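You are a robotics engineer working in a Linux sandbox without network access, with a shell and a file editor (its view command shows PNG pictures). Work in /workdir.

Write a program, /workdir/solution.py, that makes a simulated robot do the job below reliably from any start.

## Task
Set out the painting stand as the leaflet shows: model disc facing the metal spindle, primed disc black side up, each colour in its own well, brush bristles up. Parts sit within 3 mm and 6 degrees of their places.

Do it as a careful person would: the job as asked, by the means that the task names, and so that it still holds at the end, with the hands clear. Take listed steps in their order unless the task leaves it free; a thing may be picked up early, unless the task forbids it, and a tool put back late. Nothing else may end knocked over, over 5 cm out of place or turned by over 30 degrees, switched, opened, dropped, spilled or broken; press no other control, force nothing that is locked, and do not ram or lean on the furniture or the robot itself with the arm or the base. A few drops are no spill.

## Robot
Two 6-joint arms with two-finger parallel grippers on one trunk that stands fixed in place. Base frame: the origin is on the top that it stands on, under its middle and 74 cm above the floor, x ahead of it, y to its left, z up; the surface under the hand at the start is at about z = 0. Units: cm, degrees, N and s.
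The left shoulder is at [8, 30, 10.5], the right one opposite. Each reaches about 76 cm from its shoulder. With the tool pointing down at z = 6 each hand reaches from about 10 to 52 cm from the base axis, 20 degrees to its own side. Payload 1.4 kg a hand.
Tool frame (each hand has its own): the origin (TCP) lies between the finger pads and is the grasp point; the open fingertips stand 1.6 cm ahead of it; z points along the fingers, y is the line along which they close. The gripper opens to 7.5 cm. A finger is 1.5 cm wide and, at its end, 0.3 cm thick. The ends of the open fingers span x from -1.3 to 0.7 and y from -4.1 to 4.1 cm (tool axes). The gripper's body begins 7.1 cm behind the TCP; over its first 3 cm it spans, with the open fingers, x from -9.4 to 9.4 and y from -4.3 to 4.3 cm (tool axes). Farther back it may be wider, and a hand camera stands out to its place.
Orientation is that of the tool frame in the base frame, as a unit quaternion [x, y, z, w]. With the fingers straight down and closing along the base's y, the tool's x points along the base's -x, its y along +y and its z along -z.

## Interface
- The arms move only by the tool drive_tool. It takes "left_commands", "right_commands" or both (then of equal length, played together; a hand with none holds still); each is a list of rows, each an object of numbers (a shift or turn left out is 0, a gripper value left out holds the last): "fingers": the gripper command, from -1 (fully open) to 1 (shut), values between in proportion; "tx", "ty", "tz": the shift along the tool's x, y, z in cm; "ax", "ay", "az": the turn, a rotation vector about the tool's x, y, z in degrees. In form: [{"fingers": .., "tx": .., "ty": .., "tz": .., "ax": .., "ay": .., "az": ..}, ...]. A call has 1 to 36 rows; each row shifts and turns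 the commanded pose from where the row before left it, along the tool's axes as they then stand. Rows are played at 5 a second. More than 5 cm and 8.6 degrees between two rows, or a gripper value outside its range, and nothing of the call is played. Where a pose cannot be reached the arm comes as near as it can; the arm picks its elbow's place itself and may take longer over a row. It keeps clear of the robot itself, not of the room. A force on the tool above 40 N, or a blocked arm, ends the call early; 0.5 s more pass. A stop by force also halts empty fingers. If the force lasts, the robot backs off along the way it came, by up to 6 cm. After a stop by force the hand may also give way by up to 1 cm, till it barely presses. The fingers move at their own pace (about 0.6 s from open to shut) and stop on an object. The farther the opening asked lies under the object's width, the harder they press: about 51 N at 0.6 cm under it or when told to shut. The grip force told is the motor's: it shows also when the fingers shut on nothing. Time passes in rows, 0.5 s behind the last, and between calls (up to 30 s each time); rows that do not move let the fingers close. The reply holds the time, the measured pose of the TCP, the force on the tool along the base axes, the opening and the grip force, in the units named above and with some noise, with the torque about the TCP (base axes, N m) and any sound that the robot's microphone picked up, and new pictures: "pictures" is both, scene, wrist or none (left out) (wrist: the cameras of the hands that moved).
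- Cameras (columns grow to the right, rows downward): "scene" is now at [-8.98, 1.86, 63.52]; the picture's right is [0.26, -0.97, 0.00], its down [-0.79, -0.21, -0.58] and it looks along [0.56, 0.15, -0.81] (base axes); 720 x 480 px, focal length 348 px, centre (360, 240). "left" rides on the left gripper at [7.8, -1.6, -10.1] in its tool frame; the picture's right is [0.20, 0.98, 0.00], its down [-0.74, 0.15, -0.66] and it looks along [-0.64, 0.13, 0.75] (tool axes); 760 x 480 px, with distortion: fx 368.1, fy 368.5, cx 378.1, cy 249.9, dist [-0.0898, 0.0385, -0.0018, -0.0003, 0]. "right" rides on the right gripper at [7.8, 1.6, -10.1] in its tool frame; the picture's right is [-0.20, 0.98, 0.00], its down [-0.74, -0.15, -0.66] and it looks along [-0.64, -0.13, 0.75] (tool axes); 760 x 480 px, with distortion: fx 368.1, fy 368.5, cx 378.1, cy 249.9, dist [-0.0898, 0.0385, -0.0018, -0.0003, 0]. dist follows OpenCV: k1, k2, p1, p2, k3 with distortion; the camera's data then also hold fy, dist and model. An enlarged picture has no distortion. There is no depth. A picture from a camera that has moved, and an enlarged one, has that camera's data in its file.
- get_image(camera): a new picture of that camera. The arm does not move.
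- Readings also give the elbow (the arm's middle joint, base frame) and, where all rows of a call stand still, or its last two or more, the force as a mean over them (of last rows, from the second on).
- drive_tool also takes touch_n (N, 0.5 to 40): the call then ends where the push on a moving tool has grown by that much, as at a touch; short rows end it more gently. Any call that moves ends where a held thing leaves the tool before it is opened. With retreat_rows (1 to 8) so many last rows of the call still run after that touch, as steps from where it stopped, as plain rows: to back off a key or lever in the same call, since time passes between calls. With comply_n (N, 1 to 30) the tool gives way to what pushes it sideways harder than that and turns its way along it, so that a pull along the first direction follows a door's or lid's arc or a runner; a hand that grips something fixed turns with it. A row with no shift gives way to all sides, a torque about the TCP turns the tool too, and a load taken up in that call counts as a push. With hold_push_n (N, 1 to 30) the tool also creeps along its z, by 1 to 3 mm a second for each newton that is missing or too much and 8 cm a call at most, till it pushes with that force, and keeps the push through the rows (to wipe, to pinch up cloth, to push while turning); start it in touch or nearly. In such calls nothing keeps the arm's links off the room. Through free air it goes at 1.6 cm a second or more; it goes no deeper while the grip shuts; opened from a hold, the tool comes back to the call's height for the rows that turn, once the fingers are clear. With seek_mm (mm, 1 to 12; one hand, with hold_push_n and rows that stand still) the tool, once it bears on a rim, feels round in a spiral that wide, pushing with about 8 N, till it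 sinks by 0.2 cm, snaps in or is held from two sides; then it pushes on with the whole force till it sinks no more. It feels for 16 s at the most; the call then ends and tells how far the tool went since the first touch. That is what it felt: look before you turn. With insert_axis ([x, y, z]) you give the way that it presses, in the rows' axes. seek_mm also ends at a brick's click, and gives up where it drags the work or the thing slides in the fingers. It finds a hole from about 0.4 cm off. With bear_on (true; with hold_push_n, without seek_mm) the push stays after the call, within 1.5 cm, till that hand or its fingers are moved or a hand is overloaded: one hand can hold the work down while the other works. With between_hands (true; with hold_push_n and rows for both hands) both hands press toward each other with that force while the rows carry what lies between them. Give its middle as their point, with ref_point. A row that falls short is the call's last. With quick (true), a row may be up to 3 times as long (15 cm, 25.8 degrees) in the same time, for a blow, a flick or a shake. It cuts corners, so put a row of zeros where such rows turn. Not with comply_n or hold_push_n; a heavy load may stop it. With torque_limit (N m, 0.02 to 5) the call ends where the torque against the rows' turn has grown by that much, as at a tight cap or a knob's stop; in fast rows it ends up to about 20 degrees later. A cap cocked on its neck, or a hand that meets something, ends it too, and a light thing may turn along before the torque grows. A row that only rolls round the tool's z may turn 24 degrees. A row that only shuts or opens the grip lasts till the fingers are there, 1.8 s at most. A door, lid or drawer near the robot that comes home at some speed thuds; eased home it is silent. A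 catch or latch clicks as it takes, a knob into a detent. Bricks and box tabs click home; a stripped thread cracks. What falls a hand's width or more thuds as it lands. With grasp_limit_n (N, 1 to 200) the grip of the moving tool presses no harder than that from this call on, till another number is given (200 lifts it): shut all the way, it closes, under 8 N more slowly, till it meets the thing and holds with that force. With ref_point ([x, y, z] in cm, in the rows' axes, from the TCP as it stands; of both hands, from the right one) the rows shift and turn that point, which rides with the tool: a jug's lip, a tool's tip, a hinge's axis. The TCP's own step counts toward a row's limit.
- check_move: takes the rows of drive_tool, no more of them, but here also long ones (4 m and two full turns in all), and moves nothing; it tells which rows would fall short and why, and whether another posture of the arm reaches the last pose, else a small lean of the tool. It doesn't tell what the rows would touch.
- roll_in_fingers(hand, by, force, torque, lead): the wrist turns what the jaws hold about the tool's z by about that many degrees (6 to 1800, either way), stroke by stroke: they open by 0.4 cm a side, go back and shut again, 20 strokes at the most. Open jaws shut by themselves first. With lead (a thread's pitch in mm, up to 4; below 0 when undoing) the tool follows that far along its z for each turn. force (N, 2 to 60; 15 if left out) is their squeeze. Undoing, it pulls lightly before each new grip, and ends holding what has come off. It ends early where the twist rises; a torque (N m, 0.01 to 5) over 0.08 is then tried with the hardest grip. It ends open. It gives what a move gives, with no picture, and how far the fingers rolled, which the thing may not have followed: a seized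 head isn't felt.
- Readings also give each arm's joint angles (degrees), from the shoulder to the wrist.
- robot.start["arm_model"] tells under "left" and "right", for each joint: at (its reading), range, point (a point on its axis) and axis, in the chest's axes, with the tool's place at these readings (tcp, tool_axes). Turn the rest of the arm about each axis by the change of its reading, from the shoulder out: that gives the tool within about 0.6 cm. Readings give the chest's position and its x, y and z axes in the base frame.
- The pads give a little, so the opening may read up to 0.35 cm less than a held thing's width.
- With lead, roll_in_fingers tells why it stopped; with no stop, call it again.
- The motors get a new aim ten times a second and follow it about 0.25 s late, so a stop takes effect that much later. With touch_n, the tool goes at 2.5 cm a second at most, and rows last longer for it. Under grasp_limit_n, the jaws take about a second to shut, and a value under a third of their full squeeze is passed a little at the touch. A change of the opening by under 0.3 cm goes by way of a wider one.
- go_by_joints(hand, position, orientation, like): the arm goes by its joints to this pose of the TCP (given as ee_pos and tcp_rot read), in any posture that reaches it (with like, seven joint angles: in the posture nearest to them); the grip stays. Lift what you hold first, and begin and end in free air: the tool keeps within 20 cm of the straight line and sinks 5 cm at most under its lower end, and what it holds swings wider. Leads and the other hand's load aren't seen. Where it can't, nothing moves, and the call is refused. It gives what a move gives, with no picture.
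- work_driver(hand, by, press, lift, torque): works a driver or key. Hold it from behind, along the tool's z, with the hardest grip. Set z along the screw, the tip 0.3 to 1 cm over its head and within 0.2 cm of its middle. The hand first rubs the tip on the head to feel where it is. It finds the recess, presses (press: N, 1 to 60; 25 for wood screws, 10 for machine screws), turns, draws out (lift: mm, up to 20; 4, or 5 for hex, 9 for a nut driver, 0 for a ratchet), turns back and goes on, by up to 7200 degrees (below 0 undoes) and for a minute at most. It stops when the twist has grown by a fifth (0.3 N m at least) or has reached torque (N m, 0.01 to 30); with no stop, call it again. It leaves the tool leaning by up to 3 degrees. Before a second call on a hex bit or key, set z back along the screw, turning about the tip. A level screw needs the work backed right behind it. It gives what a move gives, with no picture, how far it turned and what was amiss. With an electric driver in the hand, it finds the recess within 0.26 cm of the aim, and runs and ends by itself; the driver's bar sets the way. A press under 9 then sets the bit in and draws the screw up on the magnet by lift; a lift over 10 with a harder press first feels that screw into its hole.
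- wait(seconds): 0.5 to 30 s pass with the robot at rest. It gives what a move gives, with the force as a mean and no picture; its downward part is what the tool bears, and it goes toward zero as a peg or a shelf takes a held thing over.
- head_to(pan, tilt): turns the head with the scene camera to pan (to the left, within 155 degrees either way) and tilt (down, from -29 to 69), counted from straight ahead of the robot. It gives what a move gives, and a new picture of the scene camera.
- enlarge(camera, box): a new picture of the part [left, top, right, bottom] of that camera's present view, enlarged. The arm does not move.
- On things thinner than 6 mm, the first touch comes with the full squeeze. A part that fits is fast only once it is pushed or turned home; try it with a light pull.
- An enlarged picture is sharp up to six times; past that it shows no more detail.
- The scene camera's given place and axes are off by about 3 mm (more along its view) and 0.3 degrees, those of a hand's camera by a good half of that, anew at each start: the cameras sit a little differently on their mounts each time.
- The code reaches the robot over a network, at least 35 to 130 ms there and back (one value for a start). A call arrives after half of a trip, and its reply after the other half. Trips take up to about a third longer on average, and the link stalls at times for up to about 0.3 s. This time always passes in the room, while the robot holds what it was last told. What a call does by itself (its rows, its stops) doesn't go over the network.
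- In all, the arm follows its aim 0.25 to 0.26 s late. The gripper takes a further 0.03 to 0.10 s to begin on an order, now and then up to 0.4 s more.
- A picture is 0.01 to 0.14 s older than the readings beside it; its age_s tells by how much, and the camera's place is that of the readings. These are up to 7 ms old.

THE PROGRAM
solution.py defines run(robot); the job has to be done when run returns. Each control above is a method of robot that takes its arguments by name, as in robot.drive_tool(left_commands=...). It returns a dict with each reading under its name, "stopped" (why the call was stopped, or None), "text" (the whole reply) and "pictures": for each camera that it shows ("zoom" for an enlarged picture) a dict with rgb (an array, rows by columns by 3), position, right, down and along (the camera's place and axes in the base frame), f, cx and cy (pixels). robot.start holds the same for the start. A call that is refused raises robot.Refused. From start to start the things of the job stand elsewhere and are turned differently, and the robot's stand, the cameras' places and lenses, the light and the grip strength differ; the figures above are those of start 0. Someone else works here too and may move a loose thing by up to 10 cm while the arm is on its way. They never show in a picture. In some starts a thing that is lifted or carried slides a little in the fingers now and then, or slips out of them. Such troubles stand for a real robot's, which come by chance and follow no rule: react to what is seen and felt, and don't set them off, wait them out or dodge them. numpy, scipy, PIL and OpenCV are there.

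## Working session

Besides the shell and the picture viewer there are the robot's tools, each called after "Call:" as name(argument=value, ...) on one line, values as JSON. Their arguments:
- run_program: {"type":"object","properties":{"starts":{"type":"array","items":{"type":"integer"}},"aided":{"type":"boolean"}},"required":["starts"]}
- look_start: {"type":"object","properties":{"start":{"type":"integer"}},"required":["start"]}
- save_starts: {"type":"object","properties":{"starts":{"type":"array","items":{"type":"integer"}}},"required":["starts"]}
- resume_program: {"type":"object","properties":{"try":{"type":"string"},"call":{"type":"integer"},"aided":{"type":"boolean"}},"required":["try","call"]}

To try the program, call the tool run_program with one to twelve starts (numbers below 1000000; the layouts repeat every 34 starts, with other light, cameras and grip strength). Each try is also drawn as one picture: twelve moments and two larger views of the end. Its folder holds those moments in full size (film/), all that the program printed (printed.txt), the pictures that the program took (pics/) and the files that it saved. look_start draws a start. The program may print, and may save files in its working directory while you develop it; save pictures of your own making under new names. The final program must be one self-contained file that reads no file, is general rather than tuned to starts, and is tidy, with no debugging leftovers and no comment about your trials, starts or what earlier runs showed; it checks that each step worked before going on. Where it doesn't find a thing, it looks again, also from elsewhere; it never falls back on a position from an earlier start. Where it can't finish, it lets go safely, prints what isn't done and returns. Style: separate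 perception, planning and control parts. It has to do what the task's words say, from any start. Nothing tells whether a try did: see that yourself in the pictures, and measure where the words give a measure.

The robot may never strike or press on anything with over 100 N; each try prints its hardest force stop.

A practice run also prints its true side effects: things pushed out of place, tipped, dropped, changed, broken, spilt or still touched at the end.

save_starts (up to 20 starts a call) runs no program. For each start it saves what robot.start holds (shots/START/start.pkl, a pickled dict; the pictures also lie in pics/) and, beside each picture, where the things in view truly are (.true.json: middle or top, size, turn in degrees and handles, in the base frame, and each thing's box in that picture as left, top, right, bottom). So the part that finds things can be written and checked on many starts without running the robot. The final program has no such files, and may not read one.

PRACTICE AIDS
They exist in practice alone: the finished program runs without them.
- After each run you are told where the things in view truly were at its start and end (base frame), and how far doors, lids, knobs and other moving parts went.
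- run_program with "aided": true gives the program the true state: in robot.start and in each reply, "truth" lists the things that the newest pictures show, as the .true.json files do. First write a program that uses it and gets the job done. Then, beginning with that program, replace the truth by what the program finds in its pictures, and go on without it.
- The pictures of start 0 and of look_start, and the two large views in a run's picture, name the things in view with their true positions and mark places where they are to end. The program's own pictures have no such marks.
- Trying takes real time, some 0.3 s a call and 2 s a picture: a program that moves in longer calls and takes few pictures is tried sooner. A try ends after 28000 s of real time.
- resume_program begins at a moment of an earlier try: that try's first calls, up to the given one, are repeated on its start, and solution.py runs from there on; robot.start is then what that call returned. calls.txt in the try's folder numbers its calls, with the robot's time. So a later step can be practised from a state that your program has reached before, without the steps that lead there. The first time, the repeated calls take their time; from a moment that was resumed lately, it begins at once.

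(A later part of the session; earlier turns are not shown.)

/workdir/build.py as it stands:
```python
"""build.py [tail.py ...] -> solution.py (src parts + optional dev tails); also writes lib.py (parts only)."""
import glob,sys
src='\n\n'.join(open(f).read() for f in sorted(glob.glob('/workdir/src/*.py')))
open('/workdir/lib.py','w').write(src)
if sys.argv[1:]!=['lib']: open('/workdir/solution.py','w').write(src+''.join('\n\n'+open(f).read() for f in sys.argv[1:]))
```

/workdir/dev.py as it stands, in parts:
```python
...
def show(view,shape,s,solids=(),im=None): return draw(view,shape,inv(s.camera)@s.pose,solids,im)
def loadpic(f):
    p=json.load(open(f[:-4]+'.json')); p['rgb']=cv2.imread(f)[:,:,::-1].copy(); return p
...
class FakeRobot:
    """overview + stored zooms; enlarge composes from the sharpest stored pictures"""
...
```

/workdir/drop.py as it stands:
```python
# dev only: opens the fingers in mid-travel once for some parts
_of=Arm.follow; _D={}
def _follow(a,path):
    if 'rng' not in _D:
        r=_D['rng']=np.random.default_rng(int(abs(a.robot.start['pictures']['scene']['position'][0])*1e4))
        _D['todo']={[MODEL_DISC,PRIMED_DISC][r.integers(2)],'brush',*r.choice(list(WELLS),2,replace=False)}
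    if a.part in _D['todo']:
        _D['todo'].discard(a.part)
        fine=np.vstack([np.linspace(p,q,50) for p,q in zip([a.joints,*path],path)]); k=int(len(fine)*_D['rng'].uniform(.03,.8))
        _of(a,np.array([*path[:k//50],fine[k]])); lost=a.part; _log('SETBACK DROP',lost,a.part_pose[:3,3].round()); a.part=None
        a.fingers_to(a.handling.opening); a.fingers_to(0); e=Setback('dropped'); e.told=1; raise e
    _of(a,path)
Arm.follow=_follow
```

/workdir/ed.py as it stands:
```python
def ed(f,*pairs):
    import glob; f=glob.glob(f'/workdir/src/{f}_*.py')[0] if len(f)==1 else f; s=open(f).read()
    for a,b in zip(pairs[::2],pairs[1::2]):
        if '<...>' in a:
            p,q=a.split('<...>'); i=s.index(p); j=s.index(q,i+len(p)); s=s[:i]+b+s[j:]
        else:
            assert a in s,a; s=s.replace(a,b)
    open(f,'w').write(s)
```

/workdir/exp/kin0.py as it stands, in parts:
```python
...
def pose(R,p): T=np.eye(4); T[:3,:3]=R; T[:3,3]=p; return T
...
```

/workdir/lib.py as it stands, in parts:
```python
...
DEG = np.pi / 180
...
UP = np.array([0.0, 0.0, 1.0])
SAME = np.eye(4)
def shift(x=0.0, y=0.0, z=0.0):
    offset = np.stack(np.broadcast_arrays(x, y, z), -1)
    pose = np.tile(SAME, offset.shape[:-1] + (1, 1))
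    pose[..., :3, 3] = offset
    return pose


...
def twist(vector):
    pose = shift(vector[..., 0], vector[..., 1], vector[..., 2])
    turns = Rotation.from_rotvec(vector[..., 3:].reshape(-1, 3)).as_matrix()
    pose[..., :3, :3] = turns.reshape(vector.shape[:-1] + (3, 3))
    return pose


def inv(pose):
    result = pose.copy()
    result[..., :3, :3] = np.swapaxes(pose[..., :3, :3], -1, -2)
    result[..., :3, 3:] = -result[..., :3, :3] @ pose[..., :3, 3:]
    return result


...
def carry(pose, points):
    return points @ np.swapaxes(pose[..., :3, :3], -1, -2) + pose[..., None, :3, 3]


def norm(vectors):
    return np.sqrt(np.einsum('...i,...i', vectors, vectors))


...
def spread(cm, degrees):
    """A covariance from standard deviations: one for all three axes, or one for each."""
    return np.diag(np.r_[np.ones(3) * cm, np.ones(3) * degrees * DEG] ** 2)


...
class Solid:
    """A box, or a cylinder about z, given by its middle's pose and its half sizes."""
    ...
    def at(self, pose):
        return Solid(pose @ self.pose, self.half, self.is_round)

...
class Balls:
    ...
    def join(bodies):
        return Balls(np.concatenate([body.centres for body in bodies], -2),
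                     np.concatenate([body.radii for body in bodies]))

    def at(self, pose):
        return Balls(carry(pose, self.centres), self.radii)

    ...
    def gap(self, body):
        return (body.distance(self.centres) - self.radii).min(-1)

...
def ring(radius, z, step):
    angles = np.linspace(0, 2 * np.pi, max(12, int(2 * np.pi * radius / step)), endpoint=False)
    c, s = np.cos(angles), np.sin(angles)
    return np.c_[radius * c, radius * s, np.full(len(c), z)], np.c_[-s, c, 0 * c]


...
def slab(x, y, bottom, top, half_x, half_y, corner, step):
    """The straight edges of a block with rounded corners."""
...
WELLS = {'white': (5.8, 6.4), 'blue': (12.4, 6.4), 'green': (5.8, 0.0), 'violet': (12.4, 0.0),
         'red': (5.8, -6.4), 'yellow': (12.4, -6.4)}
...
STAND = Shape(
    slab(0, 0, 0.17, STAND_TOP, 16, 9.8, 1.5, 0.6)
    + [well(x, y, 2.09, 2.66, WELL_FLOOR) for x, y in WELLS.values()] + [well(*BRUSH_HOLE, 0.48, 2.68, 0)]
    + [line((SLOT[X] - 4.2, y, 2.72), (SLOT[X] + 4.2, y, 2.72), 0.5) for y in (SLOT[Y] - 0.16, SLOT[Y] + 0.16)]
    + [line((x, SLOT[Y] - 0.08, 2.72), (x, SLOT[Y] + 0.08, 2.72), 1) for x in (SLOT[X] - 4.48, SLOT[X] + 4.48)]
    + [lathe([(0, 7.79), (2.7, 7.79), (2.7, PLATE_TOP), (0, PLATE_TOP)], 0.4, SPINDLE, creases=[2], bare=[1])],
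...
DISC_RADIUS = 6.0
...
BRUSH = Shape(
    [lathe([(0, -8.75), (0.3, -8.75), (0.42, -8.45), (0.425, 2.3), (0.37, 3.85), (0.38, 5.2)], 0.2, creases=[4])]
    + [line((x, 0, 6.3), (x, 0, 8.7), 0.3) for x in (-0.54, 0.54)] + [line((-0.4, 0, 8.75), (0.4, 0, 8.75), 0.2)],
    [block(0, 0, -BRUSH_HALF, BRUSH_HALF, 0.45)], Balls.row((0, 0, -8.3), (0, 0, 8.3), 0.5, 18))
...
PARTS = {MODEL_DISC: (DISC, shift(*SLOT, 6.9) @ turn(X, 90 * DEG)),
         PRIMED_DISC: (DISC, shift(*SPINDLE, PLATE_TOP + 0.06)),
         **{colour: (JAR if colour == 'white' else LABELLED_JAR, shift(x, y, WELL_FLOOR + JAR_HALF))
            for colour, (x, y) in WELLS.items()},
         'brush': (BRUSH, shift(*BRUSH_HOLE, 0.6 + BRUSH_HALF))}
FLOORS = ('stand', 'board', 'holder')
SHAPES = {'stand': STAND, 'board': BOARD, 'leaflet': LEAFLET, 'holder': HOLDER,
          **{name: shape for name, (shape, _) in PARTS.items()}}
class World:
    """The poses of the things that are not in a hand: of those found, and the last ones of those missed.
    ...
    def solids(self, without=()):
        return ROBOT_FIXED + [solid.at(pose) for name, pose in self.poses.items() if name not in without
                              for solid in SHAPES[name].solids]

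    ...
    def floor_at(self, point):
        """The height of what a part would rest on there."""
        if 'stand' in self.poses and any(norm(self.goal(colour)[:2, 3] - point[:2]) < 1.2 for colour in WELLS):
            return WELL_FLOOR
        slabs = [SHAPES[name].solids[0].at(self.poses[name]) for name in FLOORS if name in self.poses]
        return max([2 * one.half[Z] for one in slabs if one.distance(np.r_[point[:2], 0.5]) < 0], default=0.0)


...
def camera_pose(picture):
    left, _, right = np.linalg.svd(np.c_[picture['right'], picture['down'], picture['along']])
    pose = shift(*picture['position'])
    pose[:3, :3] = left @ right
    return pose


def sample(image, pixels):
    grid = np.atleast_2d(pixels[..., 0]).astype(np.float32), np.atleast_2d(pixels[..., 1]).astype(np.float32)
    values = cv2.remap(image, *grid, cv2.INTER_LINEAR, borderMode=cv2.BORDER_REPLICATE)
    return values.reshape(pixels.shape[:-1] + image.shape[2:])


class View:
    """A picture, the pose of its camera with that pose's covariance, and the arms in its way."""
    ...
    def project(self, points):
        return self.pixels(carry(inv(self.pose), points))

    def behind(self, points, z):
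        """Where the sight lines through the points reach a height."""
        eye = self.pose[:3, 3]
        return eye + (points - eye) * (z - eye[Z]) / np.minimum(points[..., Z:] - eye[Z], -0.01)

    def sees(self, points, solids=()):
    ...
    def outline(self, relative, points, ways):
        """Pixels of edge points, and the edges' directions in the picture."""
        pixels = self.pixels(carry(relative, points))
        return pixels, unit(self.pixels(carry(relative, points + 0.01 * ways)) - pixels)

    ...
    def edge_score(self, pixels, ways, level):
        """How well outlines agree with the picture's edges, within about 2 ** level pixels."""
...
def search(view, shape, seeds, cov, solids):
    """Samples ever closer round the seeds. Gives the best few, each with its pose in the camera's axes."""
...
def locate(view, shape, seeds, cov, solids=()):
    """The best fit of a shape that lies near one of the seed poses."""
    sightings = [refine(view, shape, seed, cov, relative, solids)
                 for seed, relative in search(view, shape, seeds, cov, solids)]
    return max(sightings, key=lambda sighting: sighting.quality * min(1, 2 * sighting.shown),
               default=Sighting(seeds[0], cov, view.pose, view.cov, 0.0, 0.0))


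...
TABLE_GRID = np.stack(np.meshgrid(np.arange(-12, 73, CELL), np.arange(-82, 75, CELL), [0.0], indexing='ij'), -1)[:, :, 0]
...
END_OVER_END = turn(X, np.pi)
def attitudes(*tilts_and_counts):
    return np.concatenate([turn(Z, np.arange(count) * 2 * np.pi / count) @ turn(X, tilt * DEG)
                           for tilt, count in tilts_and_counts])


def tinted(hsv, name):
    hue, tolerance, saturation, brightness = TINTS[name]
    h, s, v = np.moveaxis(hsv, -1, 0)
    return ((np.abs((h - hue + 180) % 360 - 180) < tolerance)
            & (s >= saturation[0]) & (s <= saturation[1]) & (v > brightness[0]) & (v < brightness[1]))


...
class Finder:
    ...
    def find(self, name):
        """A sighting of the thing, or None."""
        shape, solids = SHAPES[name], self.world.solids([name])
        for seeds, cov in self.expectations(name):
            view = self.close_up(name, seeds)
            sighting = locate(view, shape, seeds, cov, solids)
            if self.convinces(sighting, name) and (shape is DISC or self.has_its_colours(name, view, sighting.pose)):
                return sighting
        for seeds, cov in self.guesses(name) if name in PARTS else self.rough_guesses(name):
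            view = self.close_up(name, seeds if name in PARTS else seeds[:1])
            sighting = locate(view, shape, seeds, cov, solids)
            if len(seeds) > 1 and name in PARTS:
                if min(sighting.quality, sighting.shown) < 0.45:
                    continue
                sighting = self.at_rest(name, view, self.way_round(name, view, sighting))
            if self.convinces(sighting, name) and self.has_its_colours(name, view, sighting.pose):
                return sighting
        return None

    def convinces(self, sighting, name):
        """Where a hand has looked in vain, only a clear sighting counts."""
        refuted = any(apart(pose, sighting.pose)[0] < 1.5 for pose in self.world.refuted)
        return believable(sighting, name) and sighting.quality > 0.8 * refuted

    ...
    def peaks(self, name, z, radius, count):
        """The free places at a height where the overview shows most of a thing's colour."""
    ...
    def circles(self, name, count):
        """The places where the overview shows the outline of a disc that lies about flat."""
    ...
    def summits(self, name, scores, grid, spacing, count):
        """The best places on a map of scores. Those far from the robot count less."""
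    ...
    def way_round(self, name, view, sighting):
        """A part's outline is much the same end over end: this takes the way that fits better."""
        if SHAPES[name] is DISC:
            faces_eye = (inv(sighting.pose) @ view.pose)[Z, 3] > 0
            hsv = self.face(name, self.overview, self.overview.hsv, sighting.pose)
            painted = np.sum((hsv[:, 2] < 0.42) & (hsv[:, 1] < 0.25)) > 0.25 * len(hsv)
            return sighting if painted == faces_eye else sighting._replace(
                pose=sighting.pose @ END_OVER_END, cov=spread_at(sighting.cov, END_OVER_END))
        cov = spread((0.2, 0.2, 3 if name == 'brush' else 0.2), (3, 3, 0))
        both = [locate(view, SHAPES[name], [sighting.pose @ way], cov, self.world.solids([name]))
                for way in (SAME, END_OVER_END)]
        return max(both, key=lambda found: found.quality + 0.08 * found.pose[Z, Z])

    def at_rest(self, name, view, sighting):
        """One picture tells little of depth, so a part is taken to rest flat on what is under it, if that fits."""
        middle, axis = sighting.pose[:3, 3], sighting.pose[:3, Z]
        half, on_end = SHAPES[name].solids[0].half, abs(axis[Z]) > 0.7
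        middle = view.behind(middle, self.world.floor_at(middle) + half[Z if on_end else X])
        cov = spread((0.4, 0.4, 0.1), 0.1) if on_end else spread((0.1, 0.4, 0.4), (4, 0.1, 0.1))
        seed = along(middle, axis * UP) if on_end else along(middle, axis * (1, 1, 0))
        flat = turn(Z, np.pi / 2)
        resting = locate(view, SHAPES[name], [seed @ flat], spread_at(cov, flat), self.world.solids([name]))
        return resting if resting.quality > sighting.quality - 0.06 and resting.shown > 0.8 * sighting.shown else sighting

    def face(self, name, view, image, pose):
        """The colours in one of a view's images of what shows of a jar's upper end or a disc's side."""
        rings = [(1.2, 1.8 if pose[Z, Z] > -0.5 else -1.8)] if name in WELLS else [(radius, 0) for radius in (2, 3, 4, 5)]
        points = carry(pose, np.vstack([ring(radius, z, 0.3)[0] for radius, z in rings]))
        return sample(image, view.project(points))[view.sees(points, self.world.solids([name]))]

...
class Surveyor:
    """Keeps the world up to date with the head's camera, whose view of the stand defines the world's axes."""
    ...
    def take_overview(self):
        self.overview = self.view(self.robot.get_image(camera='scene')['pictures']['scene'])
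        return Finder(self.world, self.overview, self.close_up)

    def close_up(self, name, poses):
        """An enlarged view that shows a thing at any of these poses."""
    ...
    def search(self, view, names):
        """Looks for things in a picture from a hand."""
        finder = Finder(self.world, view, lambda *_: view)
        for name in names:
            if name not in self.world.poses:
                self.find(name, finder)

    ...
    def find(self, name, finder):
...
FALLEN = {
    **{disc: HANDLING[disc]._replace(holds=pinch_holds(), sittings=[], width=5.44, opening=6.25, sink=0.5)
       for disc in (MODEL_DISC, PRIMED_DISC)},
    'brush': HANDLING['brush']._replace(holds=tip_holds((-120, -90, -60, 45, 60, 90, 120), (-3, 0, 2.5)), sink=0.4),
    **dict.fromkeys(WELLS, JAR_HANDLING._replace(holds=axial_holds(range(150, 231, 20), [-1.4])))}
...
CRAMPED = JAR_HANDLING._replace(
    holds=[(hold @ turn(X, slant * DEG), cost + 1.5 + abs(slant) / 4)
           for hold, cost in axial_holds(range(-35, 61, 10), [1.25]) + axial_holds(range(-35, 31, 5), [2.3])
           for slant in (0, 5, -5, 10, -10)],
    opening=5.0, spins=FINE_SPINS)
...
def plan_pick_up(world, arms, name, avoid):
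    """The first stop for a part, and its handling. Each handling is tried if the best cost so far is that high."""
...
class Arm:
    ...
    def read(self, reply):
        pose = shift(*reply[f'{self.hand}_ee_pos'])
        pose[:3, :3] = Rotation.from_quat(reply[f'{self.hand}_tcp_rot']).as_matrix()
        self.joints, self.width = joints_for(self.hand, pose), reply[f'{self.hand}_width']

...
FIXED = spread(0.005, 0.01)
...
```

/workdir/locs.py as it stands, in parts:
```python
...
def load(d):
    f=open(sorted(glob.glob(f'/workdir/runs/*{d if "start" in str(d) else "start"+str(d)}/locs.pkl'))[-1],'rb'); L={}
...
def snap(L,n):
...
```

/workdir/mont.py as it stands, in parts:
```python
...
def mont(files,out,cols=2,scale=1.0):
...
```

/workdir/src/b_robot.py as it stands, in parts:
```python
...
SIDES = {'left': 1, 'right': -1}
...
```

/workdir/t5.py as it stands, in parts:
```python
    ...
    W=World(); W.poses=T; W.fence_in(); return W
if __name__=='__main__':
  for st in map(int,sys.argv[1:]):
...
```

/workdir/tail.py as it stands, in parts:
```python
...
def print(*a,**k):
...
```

```bash
cd /workdir; df -h . | tail -1; cat > a32.py <<'EOF'
from dev import *
import re
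CASES={117:(315,[30.5,-1.5,3.2]),119:(695,[32.7,-4.6,2.6]),120:(937,[45.2,-1.6,.7]),121:(359,[33.3,-36.1,1.4]),124:(311,[33.5,4.6,1.3]),128:(1505,[36.6,5.9,1]),129:(369,[37,21.1,3.2])}
def pics(s,n,kind): return [f for k,f in sorted((int(re.findall(r'/(\d+)_'+kind,f)[0]),f) for f in glob.glob(f'runs/015_start{s}/pics/*_{kind}.png')) if k>n]
if __name__=='__main__':
  ims=[]
  for s,(n,p) in CASES.items():
    f=pics(s,n,'scene')[0]; P=loadpic(f); v=View(P,camera_pose(P),FIXED,[]); u=v.project(np.array([p],float))[0].astype(int)
    im=cv2.resize(P['rgb'][u[1]-55:u[1]+55,u[0]-75:u[0]+75,::-1],None,fx=2.5,fy=2.5,interpolation=cv2.INTER_CUBIC); ims.append(cv2.putText(im,str(s),(5,25),0,.8,(0,0,255),2))
  mont(ims,'v/m.png',4)
EOF
python3 a32.py
```

```text
/dev/vda        252G  9.1G   73G  12% /
```

View /workdir/v/m.png

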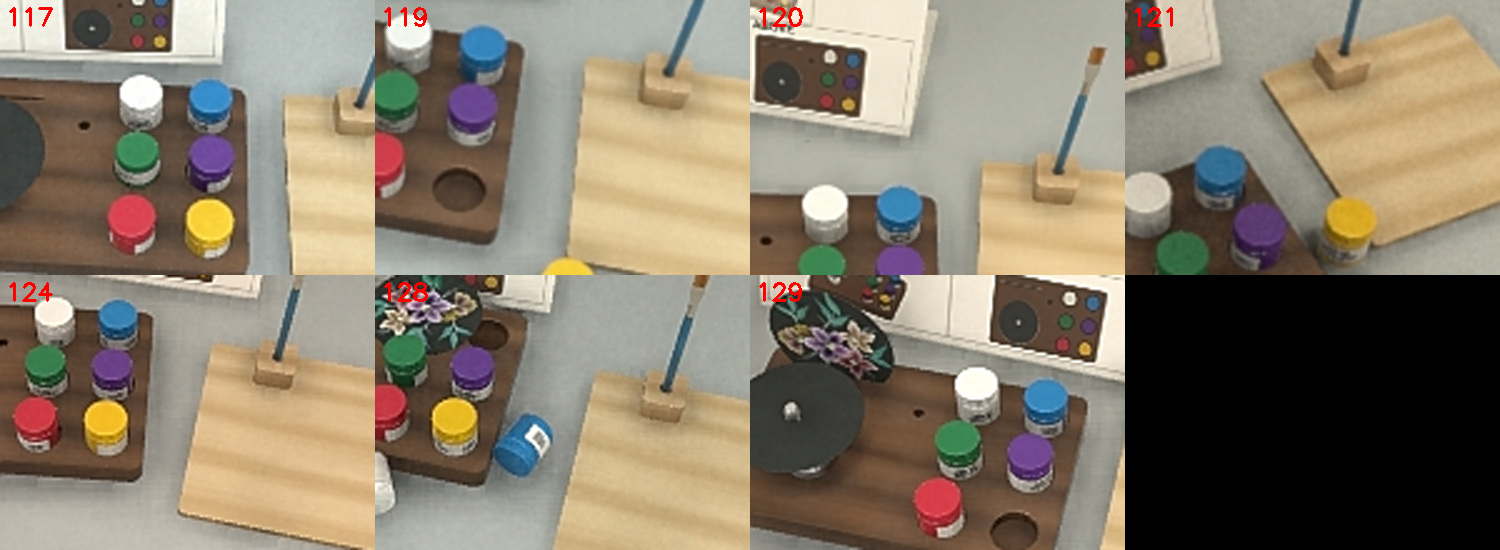

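```bash
cd /workdir; sed -i "s/f=pics(s,n,'scene')\[0\]/f=pics(s,n,'scene')[-1]/" a32.py; python3 a32.py
```

```text
(no output)
```

View /workdir/v/m.png

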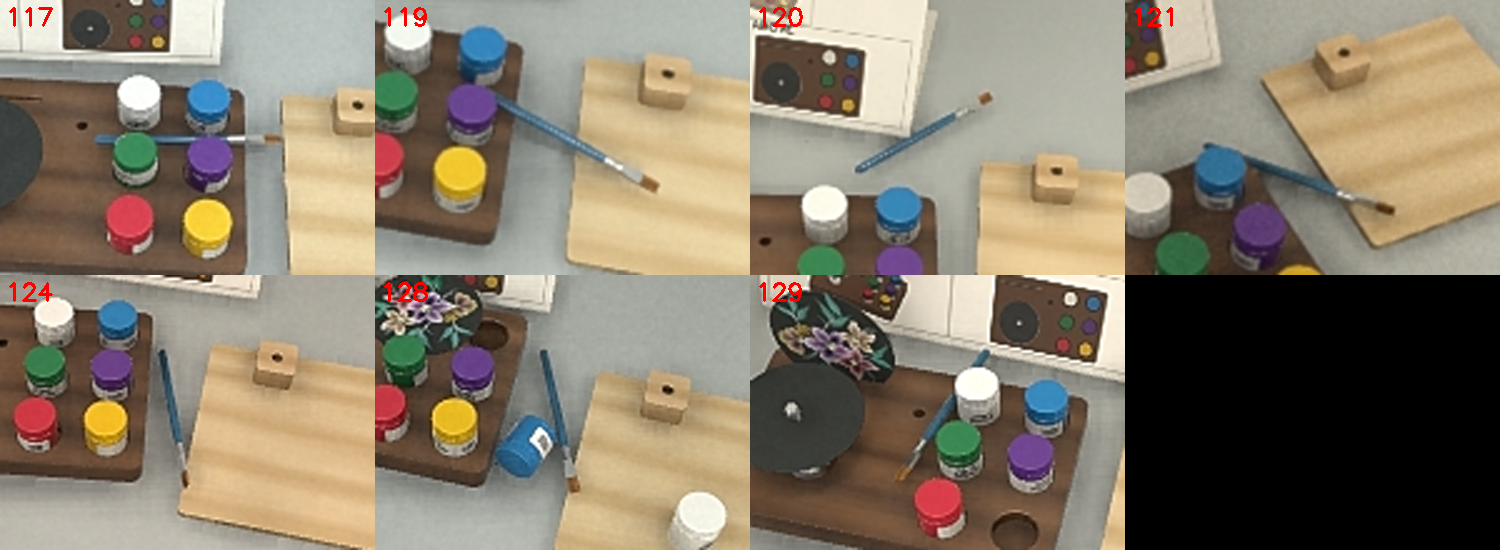

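```bash
cd /workdir; export OMP_NUM_THREADS=1; cat > a33.py <<'EOF'
"""extracts the dropped-part cases of run 015 into drops.pkl: world before, overview after, truth"""
from locs import *
import re
from a32 import pics
out=[]
for s in (117,119,120,121,124,127,128,129):
    L=load(f'015_start{s}'); log=open(f'runs/015_start{s}/log.txt').read().split('\n')
    T={int(l.split()[0]):float(l.split()[1]) for l in open(f'runs/015_start{s}/calls.txt') if l[0].isdigit()}
    for i,l in enumerate(log):
        m=re.search(r'^ *(\d+).*DROP (.*) \[',l)
        if not m: continue
        n,name=int(m[1]),m[2]; j=next(j for j in range(i,len(log)) if 'survey ->' in log[j])
        tr=[x for x in log[i:j] if f'truth {name}' in x]
        if not tr: continue
        v=[float(x) for x in re.findall(r'-?[\d.]+',tr[-1].split(name)[1])]
        W,arms,_=snap(L,max(k[1] for k in L if k[0]=='snap' and k[1]<=n))
        ks=[int(re.search(r'loc(\d+)',x)[1]) for x in log[i:j] if ' loc' in x]
        out.append(dict(s=s,n=n,name=name,true=v,poses=W.poses,room=vars(W.room),cal={h:a.calibration.values for h,a in arms.items()},ks=ks))
        print(s,n,name,v,'|',' '.join(x.split()[2][3:]+':'+x.split()[6] for x in log[i:j] if ' loc' in x)[:110],[x.split('->')[1] for x in log[i:j] if f'find -> {name}' in x][-1:])
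pickle.dump(out,open('drops.pkl','wb'))
EOF
python3 a33.py | cut -c1-230; ls runs/015_start117/pics | head -8; cat runs/015_start117/pics/005*.json | head -c 600
```

```text
117 67 model disc [32.0, 35.0, 3.3, -90.0, 180.0] | 75:0.79 76:0.50 77:0.43 78:0.88 79:1.00 80:0.20 81:0.90 82:0.71 83:1.00 [' model disc [33.6 36.31 0.92] [-0.01 0.04 -1.]']
117 148 blue [44.2, -19.3, 2.3, 134.0, 0.0] | 133:0.61 134:0.79 135:0.50 136:0.80 137:0.93 [' blue [43.72 -19.22 2.32] [-0. 0. 1.]']
117 188 green [43.7, -16.4, 2.3, 16.0, 180.0] | 157:0.67 158:0.68 159:0.82 160:0.70 [' green [43.13 -16.34 2.31] [-0. -0. 1.]']
117 315 brush [30.5, -1.5, 3.2, 4.0, 90.0] | 240:0.08 241:0.51 242:0.52 243:0.49 244:0.26 [' brush None']
119 61 model disc [43.2, 30.2, 41.3, -42.0, 91.0] | 67:1.00 68:0.05 69:0.92 70:0.43 71:0.00 72:1.00 73:1.00 74:0.06 75:0.41 76:0.00 77:0.42 [' model disc None']
119 614 red [17.0, 7.3, 2.0, -90.0, 90.0] | 295:0.83 296:0.82 297:0.57 298:0.79 [' red [17.2 7.49 1.99] [-1. 0. -0.]']
119 655 yellow [18.4, -5.9, 2.3, 144.0, 0.0] | 317:0.93 318:0.93 319:0.59 320:0.90 [' yellow [18.59 -5.7 2.36] [-0. 0. 1.]']
119 695 brush [32.6, -4.6, 2.5, 163.0, 100.0] | 337:0.92 338:0.90 339:0.05 [' brush None']
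120 60 model disc [44.1, 29.7, 41.0, -180.0, 90.0] | 62:1.00 63:0.03 64:0.49 65:0.00 66:0.00 67:0.00 68:1.00 69:1.00 70:0.04 71:0.48 72:0.00 73:0.00 74:0.00 [' model disc None']
120 514 blue [32.9, -5.1, 2.6, 24.0, 109.0] | 419:0.88 420:0.19 421:0.31 422:0.93 423:0.24 424:0.09 425:0.07 426:0.49 427:0.00 428:0.85 429:0.45 430:0.45 43 [' blue [32.71 -4.96 2.78] [-0.57 0.75 -0.33]']
120 815 red [42.6, -4.0, 2.3, -70.0, 0.0] | 726:0.26 727:0.09 728:0.06 729:0.48 730:0.00 731:0.81 732:0.45 733:0.50 734:0.92 735:0.92 736:0.60 737:0.88 73 [' red [42.48 -3.84 2.29] [-0. 0. 1.]']
120 937 brush [46.7, -0.3, 0.4, -139.0, 90.0] | 838:0.25 839:0.09 840:0.06 841:0.50 842:0.00 843:0.84 844:0.45 845:0.40 846:0.05 847:0.46 848:0.47 849:0.48 85 [' brush None']
121 90 primed disc [22.4, -14.6, 2.9, -129.0, 180.0] | 76:0.87 77:0.88 78:0.26 79:0.11 80:0.77 81:0.39 82:0.00 [' primed disc None']
121 198 blue [24.5, -46.9, 2.9, -81.0, 90.0] | 143:0.84 144:0.85 145:0.53 146:0.84 147:0.85 [' blue [24.51 -46.75 2.88] [-0.99 -0.14 0.]']
121 323 yellow [23.4, -33.7, 2.3, -138.0, 0.0] | 219:0.81 220:0.31 221:0.90 222:0.91 223:0.91 224:0.64 225:0.89 [' yellow [23.3 -33.53 2.34] [-0. 0. 1.]']
121 359 brush [30.9, -33.4, 1.0, -4.0, 86.0] | 242:0.83 243:0.86 244:0.87 245:0.38 246:0.68 247:0.96 248:0.06 [' brush None']
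124 84 primed disc [32.1, 50.9, 3.3, -73.0, 180.0] | 77:0.99 78:0.72 79:0.80 80:0.96 81:0.20 82:0.18 83:0.86 84:0.94 [' primed disc [32.79 50.84 3.13] [-0. -0. -1.]']
124 228 red [26.7, 5.7, 2.5, 39.0, 74.0] | 155:0.84 156:0.85 157:0.68 158:0.48 [' red [27.04 5.49 2.68] [0.15 -0.95 0.27]']
124 273 yellow [15.4, -13.4, 2.3, -26.0, 0.0] | 177:0.91 178:0.91 179:0.62 180:0.88 [' yellow [15.82 -13.58 2.35] [-0. 0. 1.]']
124 311 brush [32.9, 6.4, 1.0, 120.0, 86.0] | 197:0.99 198:0.23 199:0.25 200:0.97 201:0.05 202:0.50 203:0.53 204:0.52 205:0.44 [' brush None']
127 88 primed disc [46.3, 30.2, 37.7, 3.0, 90.0] | 78:0.14 79:0.18 80:0.43 81:0.00 82:0.00 [' primed disc None']
127 409 blue [48.4, -15.2, 2.0, -87.0, 90.0] | 313:0.16 314:0.15 315:0.21 316:0.42 317:0.00 318:0.00 319:0.93 320:0.94 321:0.68 322:0.91 323:0.83 324:0.91 32 [' blue None']
127 631 red [59.5, -29.3, 2.0, 86.0, 90.0] | 556:0.15 557:0.14 558:0.20 559:0.43 560:0.00 561:0.00 562:0.91 563:0.93 564:0.68 565:0.89 566:0.86 567:0.93 56 [' red None']
127 794 brush [43.4, -29.5, 37.6, -97.0, 56.0] | 749:0.17 750:0.13 751:0.17 752:0.37 753:0.00 754:0.00 755:0.05 756:0.16 757:0.15 758:0.19 759:0.39 760:0.00 76 [' brush None']
128 68 model disc [43.4, 30.4, 39.5, 177.0, 89.0] | 75:0.10 76:1.00 77:0.59 78:0.00 79:0.00 80:0.48 81:0.00 [' model disc None']
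128 777 white [48.7, 12.6, 3.8, -56.0, 60.0] | 624:0.82 625:0.46 626:0.40 627:0.82 628:0.72 629:0.66 630:0.66 631:0.70 632:0.57 633:0.40 [' white [48.41 12.83 2.51] [-0.55 -0.19 0.81]']
128 1372 blue [31.5, 8.8, 2.0, -107.0, 90.0] | 844:0.84 845:0.84 846:0.66 847:0.83 [' blue [31.41 8.63 1.99] [-0.96 0.29 -0.]']
128 1505 brush [36.4, 6.5, 0.8, -67.0, 88.0] | 916:0.99 917:0.15 918:0.24 919:0.97 920:0.84 921:0.07 922:0.57 923:0.56 924:0.52 925:0.26 [' brush None']
129 84 primed disc [27.7, 53.2, 7.0, -95.0, 94.0] | 77:1.00 [' primed disc [27.85 53. 6.94] [-0.99 0.08 -0.06]']
129 136 white [35.8, 0.4, 3.2, -110.0, 0.0] | 111:0.96 112:0.97 113:0.71 114:0.93 [' white [36. 0.25 3.3] [-0. 0. 1.]']
129 307 yellow [44.6, 1.4, 2.8, 32.0, 161.0] | 250:0.52 251:0.54 252:0.57 253:0.49 254:0.68 255:0.60 256:0.57 257:0.48 258:0.97 259:0.50 260:0.62 261:0.46 26 [' yellow None']
129 369 brush [37.0, 21.1, 3.2, 77.0, 90.0] | 301:0.93 302:0.52 303:0.56 304:0.49 305:0.50 306:0.64 307:0.67 308:0.55 309:0.54 310:0.05 311:0.48 312:0.49 31 [' brush None']
000_left.json
000_left.png
000_right.json
000_right.png
000_scene.json
000_scene.png
004_scene.json
004_scene.png
{"position": [-8.83, 0.41, 63.43], "right": [0.0568, -0.9984, 0.0], "down": [-0.8207, -0.0467, -0.5694], "along": [0.5685, 0.0324, -0.8221], "f": 1292.1, "cx": 501.4, "cy": 132.9, "age_s": 0.098}
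```

```bash
cd /workdir; export OMP_NUM_THREADS=1; python3 locs.py 015_start117 242 s015_start124 203 s015_start128 922 s015_start129 311 s015_start117 83 s015_start121 80
```

```text
(no output)
```

View /workdir/v/m.png

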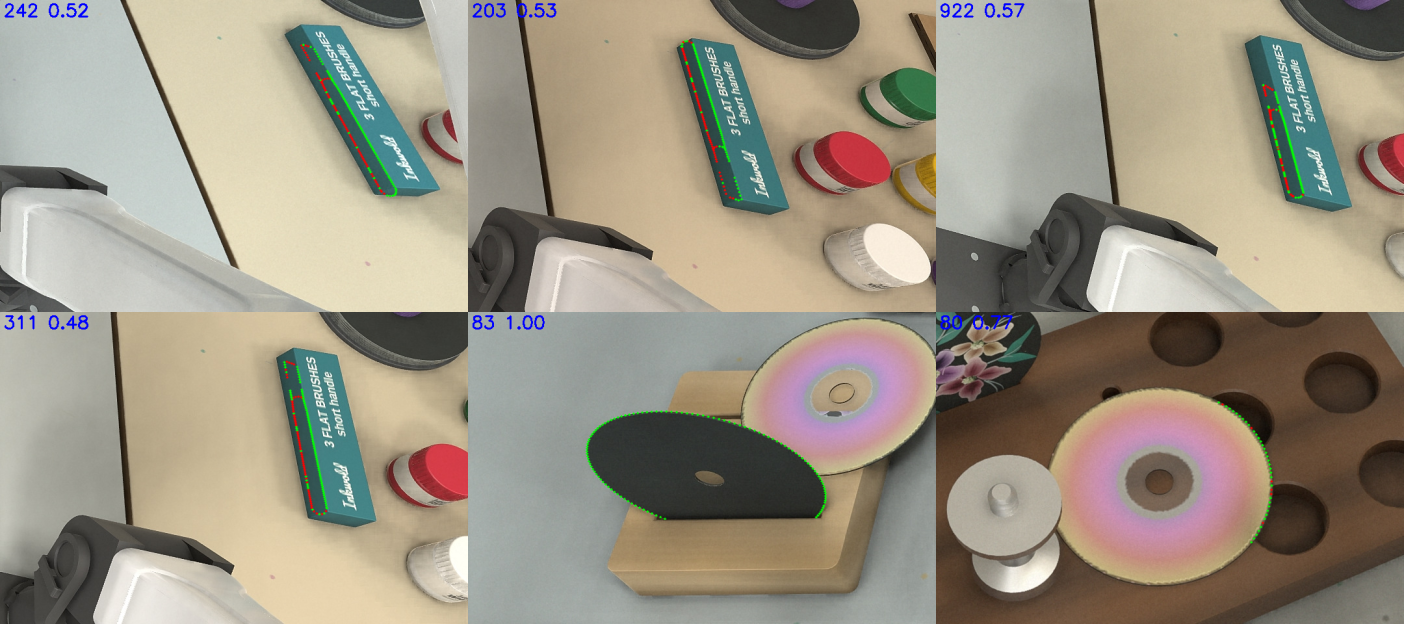

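```bash
cd /workdir
head -14 runs/015_start117/calls.txt | cut -c1-80; ls runs/015_start117/pics/*.png | sed 's/.*\///' | sort -n | head -12 | tr '\n' ' '; tail -3 runs/015_start117/calls.txt;  ls runs/015_start117/pics/*.png | sed 's/.*\///' | sort -n | tail -3;  ls runs/015_start117/pics/*.png | wc -l; grep -c "get_image\|enlarge\|head_to" runs/015_start117/calls.txt
```

```text
1 4.2 s drive_tool
2 8.5 s drive_tool
3 8.6 s get_image
4 10.5 s enlarge
5 11.6 s enlarge
6 12.9 s enlarge
7 14.5 s enlarge
8 14.9 s enlarge
9 15.3 s enlarge
10 15.7 s enlarge
11 16.1 s enlarge
12 17.2 s enlarge
13 18.4 s enlarge
14 19.6 s enlarge
000_left.png 000_right.png 000_scene.png 004_scene.png 005_zoom.png 006_zoom.png 007_zoom.png 008_zoom.png 010_zoom.png 011_zoom.png 012_zoom.png 013_zoom.png 453 868.1 s enlarge
454 868.5 s enlarge
455 868.9 s enlarge
494_zoom.png
495_zoom.png
496_zoom.png
198
195
```

```bash
cd /workdir; export OMP_NUM_THREADS=1; cat > t8.py <<'EOF'
"""t8.py FILTER..: offline finder + planner on the dropped-part cases (drops.pkl); FILTER = start or name prefix or start:name"""
from t5 import *
import re
def picmap(d):
    calls=[int(l.split()[0]) for l in open(d+'/calls.txt') if re.search('get_image|enlarge|head_to',l)]
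    fs=sorted(glob.glob(d+'/pics/*.png'),key=lambda f:int(f.split('/')[-1].split('_')[0]))[3:]
    return list(zip(calls,fs))
def setup(c):
    P=[(k,f) for k,f in picmap(c.get('dir') or f"runs/015_start{c['s']}") if k>c['n']]; i=next(i for i,(k,f) in enumerate(P) if 'scene' in f)
    zs=[]
    for k,f in P[i+1:]:
        if 'zoom' not in f: break
        zs.append(loadpic(f))
    W=World(); W.poses=dict(c['poses']); W.poses.pop(c['name'],None); W.room=Solid(**c['room'])
    for h in SIDES: arms[h].calibration.values=c['cal'][h]
    S=Surveyor(FakeRobot(loadpic(P[i][1]),zs),W,arms.values()); F=S.take_overview(); v=S.overview
    s=locate(v,STAND,[W.poses['stand']],FIXED,W.solids(['stand'])); S.correction=inv(v.pose)@s.camera; S.cov=spread(.02,.02)
    return W,S,S.take_overview()
if __name__=='__main__':
  ims=[]; found={}
  for c in pickle.load(open('drops.pkl','rb')):
    if c['true'][2]>20 or not any(a in(str(c['s']),c['name'][:3],f"{c['s']}:{c['name'][:3]}",'all') for a in sys.argv[1:]): continue
    W,S,F=setup(c); t0=time.time(); n=c['name']; s=F.find(n); t1=time.time(); o=''
    if s:
        W.poses[n]=s.pose; v=S.close_up(n,[s.pose]); ims.append(show(v,SHAPES[n],s,W.solids([n])))
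        pickle.dump((W.poses,c),open(f"v/case_{c['s']}_{n[:3]}.pkl",'wb'))
        if 'plan' in sys.argv:
            a,hd=plan_pick_up(W,arms,n,[]); o=f'{a.cost:.0f} {a.hand} '+'FALLEN'*(hd is FALLEN[n])+'CRAMPED'*(hd is CRAMPED)
    print(c['s'],n[:6],c['true'],s and f'err {s.pose[:3,3]-c["true"][:3]} tilt {np.arccos(s.pose[2,2])/DEG:.0f} q {s.quality:.2f} sh {s.shown:.2f}',o,f'{t1-t0:.0f}s {time.time()-t1:.0f}s',flush=True)
  if ims: mont(ims,'v/m.png',4,.5)
EOF
cat > e1.py <<'EOF'
from ed import ed
ed('e',
"            for spot in self.peaks(name, 3.6, 3, 3):<...>    def rough_guesses",
'''            for pose in self.matches(name, attitudes((90, 24))[:12], self.handle_score):
                pose[:3, 3] = self.overview.behind(pose[:3, 3], self.world.floor_at(pose[:3, 3]) + 1)
                yield pose @ [SAME, END_OVER_END] @ shift(z=2.4), spread((0.4, 0.8, 1.5), (5, 4, 0))

''',
"            for spot in self.circles(name, 3):<...>        if shape is BRUSH:",
'''            for pose in self.matches(name, attitudes((0, 1), (16, 6), (32, 10)), self.rim_score):
                lifts = np.array([self.overview.behind(pose[:3, 3], z) for z in (0.5, 3, 6, 9)]) - pose[:3, 3]
                yield shift(*lifts.T) @ pose, spread((0.7, 0.7, 1), (7, 7, 0))
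''',
"    def circles(self, name, count):<...>    def summits",
'''    def matches(self, name, ways, score):
        """The poses, each turned in one of these ways, that score best on the overview."""
        view, grid = self.overview, TABLE_GRID + 2 * UP
        middles = shift(*np.moveaxis(grid, -1, 0))
        scores = np.array([score(middles @ way) for way in ways])
        others = self.world.solids([name, *FLOORS])
        free = view.sees(view.behind(grid, -1).reshape(-1, 3), others).reshape(grid.shape[:2])
        for spot in self.summits(name, scores.max(0) * np.maximum(free, 0.6), grid, 4, 4):
            cell = np.nonzero(norm(grid - spot) == 0)
            yield shift(*spot) @ ways[scores[:, cell[0], cell[1]].argmax()]

    def rim_score(self, poses):
        view = self.overview
        return view.edge_score(*view.outline(inv(view.pose) @ poses, *ring(DISC_RADIUS, 0, 1)), 1)

    def handle_score(self, poses):
        """How much of a brush's handle at these poses shows as a thin blue strip."""
        blue = tinted(self.overview.hsv, 'brush').astype(np.float32)
        thin = cv2.dilate(cv2.morphologyEx(blue, cv2.MORPH_TOPHAT, np.ones((8, 8))), np.ones((3, 3)))
        return sample(thin, self.overview.project(carry(poses, np.linspace(-6 * UP, 6 * UP, 13))).reshape(len(poses), -1, 2)
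                      ).reshape(poses.shape[:2] + (-1,)).mean(-1)

''',
'''        middle, axis = sighting.pose[:3, 3], sighting.pose[:3, Z]
''','''        if name == 'brush':
            return sighting._replace(pose=self.lowest(name, sighting))
        middle, axis = sighting.pose[:3, 3], sighting.pose[:3, Z]
''',
"    def face(self",'''    def lowest(self, name, sighting):
        """Of the poses that a sighting allows, the lowest that is not sunk into anything."""
        poses = sighting.pose @ twist(np.random.default_rng(0).multivariate_normal(np.zeros(6), 2 * sighting.cov, 3000))
        balls = SHAPES[name].balls.at(poses)
        gaps = np.min([(balls.centres[..., Z] - balls.radii).min(1)] + [balls.gap(solid) for solid in self.world.solids([name])], 0)
        return poses[np.argmin(poses[:, Z, 3] - 4 * np.minimum(gaps, -0.08))]

    def face(self''',
'''            sighting = locate(view, shape, seeds, cov, solids)
            if len(seeds) > 1 and name in PARTS:''','''            loose = len(seeds) > 1 and name in PARTS
            sighting = locate(view, shape, seeds, cov, self.cover(name) if loose else solids)
            if loose:''',
"    def convinces(",'''    def cover(self, name):
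        """What may hide a loose part. A thin one would be lost in what it lies on, until its depth is known."""
        return self.world.solids([name] if name in WELLS else [name, *FLOORS])

    def convinces(''',
"[sighting.pose @ way], cov, self.world.solids([name]))\n                for way","[sighting.pose @ way], cov, self.cover(name)) for way",
)
EOF
python3 e1.py; python3 build.py lib; python3 t8.py bru mod pri plan 2>&1 | tail -20
```

```text
117 model  [32.0, 35.0, 3.3, -90.0, 180.0] err [-0.16  0.19 -0.1 ] tilt 180 q 0.85 sh 0.81 11 left FALLEN 3s 7s
117 brush [30.5, -1.5, 3.2, 4.0, 90.0] err [20.23 -3.3  -1.27] tilt 87 q 0.73 sh 0.47 16 right FALLEN 1s 9s
119 brush [32.6, -4.6, 2.5, 163.0, 100.0] None  2s 0s
120 brush [46.7, -0.3, 0.4, -139.0, 90.0] None  2s 0s
121 primed [22.4, -14.6, 2.9, -129.0, 180.0] err [ 0.64 -0.14 -1.4 ] tilt 178 q 0.77 sh 1.00 inf None  2s 0s
121 brush [30.9, -33.4, 1.0, -4.0, 86.0] err [-0.21  0.03 -0.01] tilt 86 q 0.68 sh 0.52 5 right FALLEN 2s 0s
124 primed [32.1, 50.9, 3.3, -73.0, 180.0] err [ 0.65 -0.05 -0.14] tilt 180 q 0.93 sh 1.00 inf None  2s 0s
124 brush [32.9, 6.4, 1.0, 120.0, 86.0] None  1s 0s
128 brush [36.4, 6.5, 0.8, -67.0, 88.0] err [-0.19 -0.15  0.08] tilt 87 q 0.74 sh 1.00 10 right FALLEN 1s 5s
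129 primed [27.7, 53.2, 7.0, -95.0, 94.0] err [ 0.12 -0.19 -0.08] tilt 94 q 1.00 sh 0.72 9 left  0s 1s
129 brush [37.0, 21.1, 3.2, 77.0, 90.0] None  1s 0s
```

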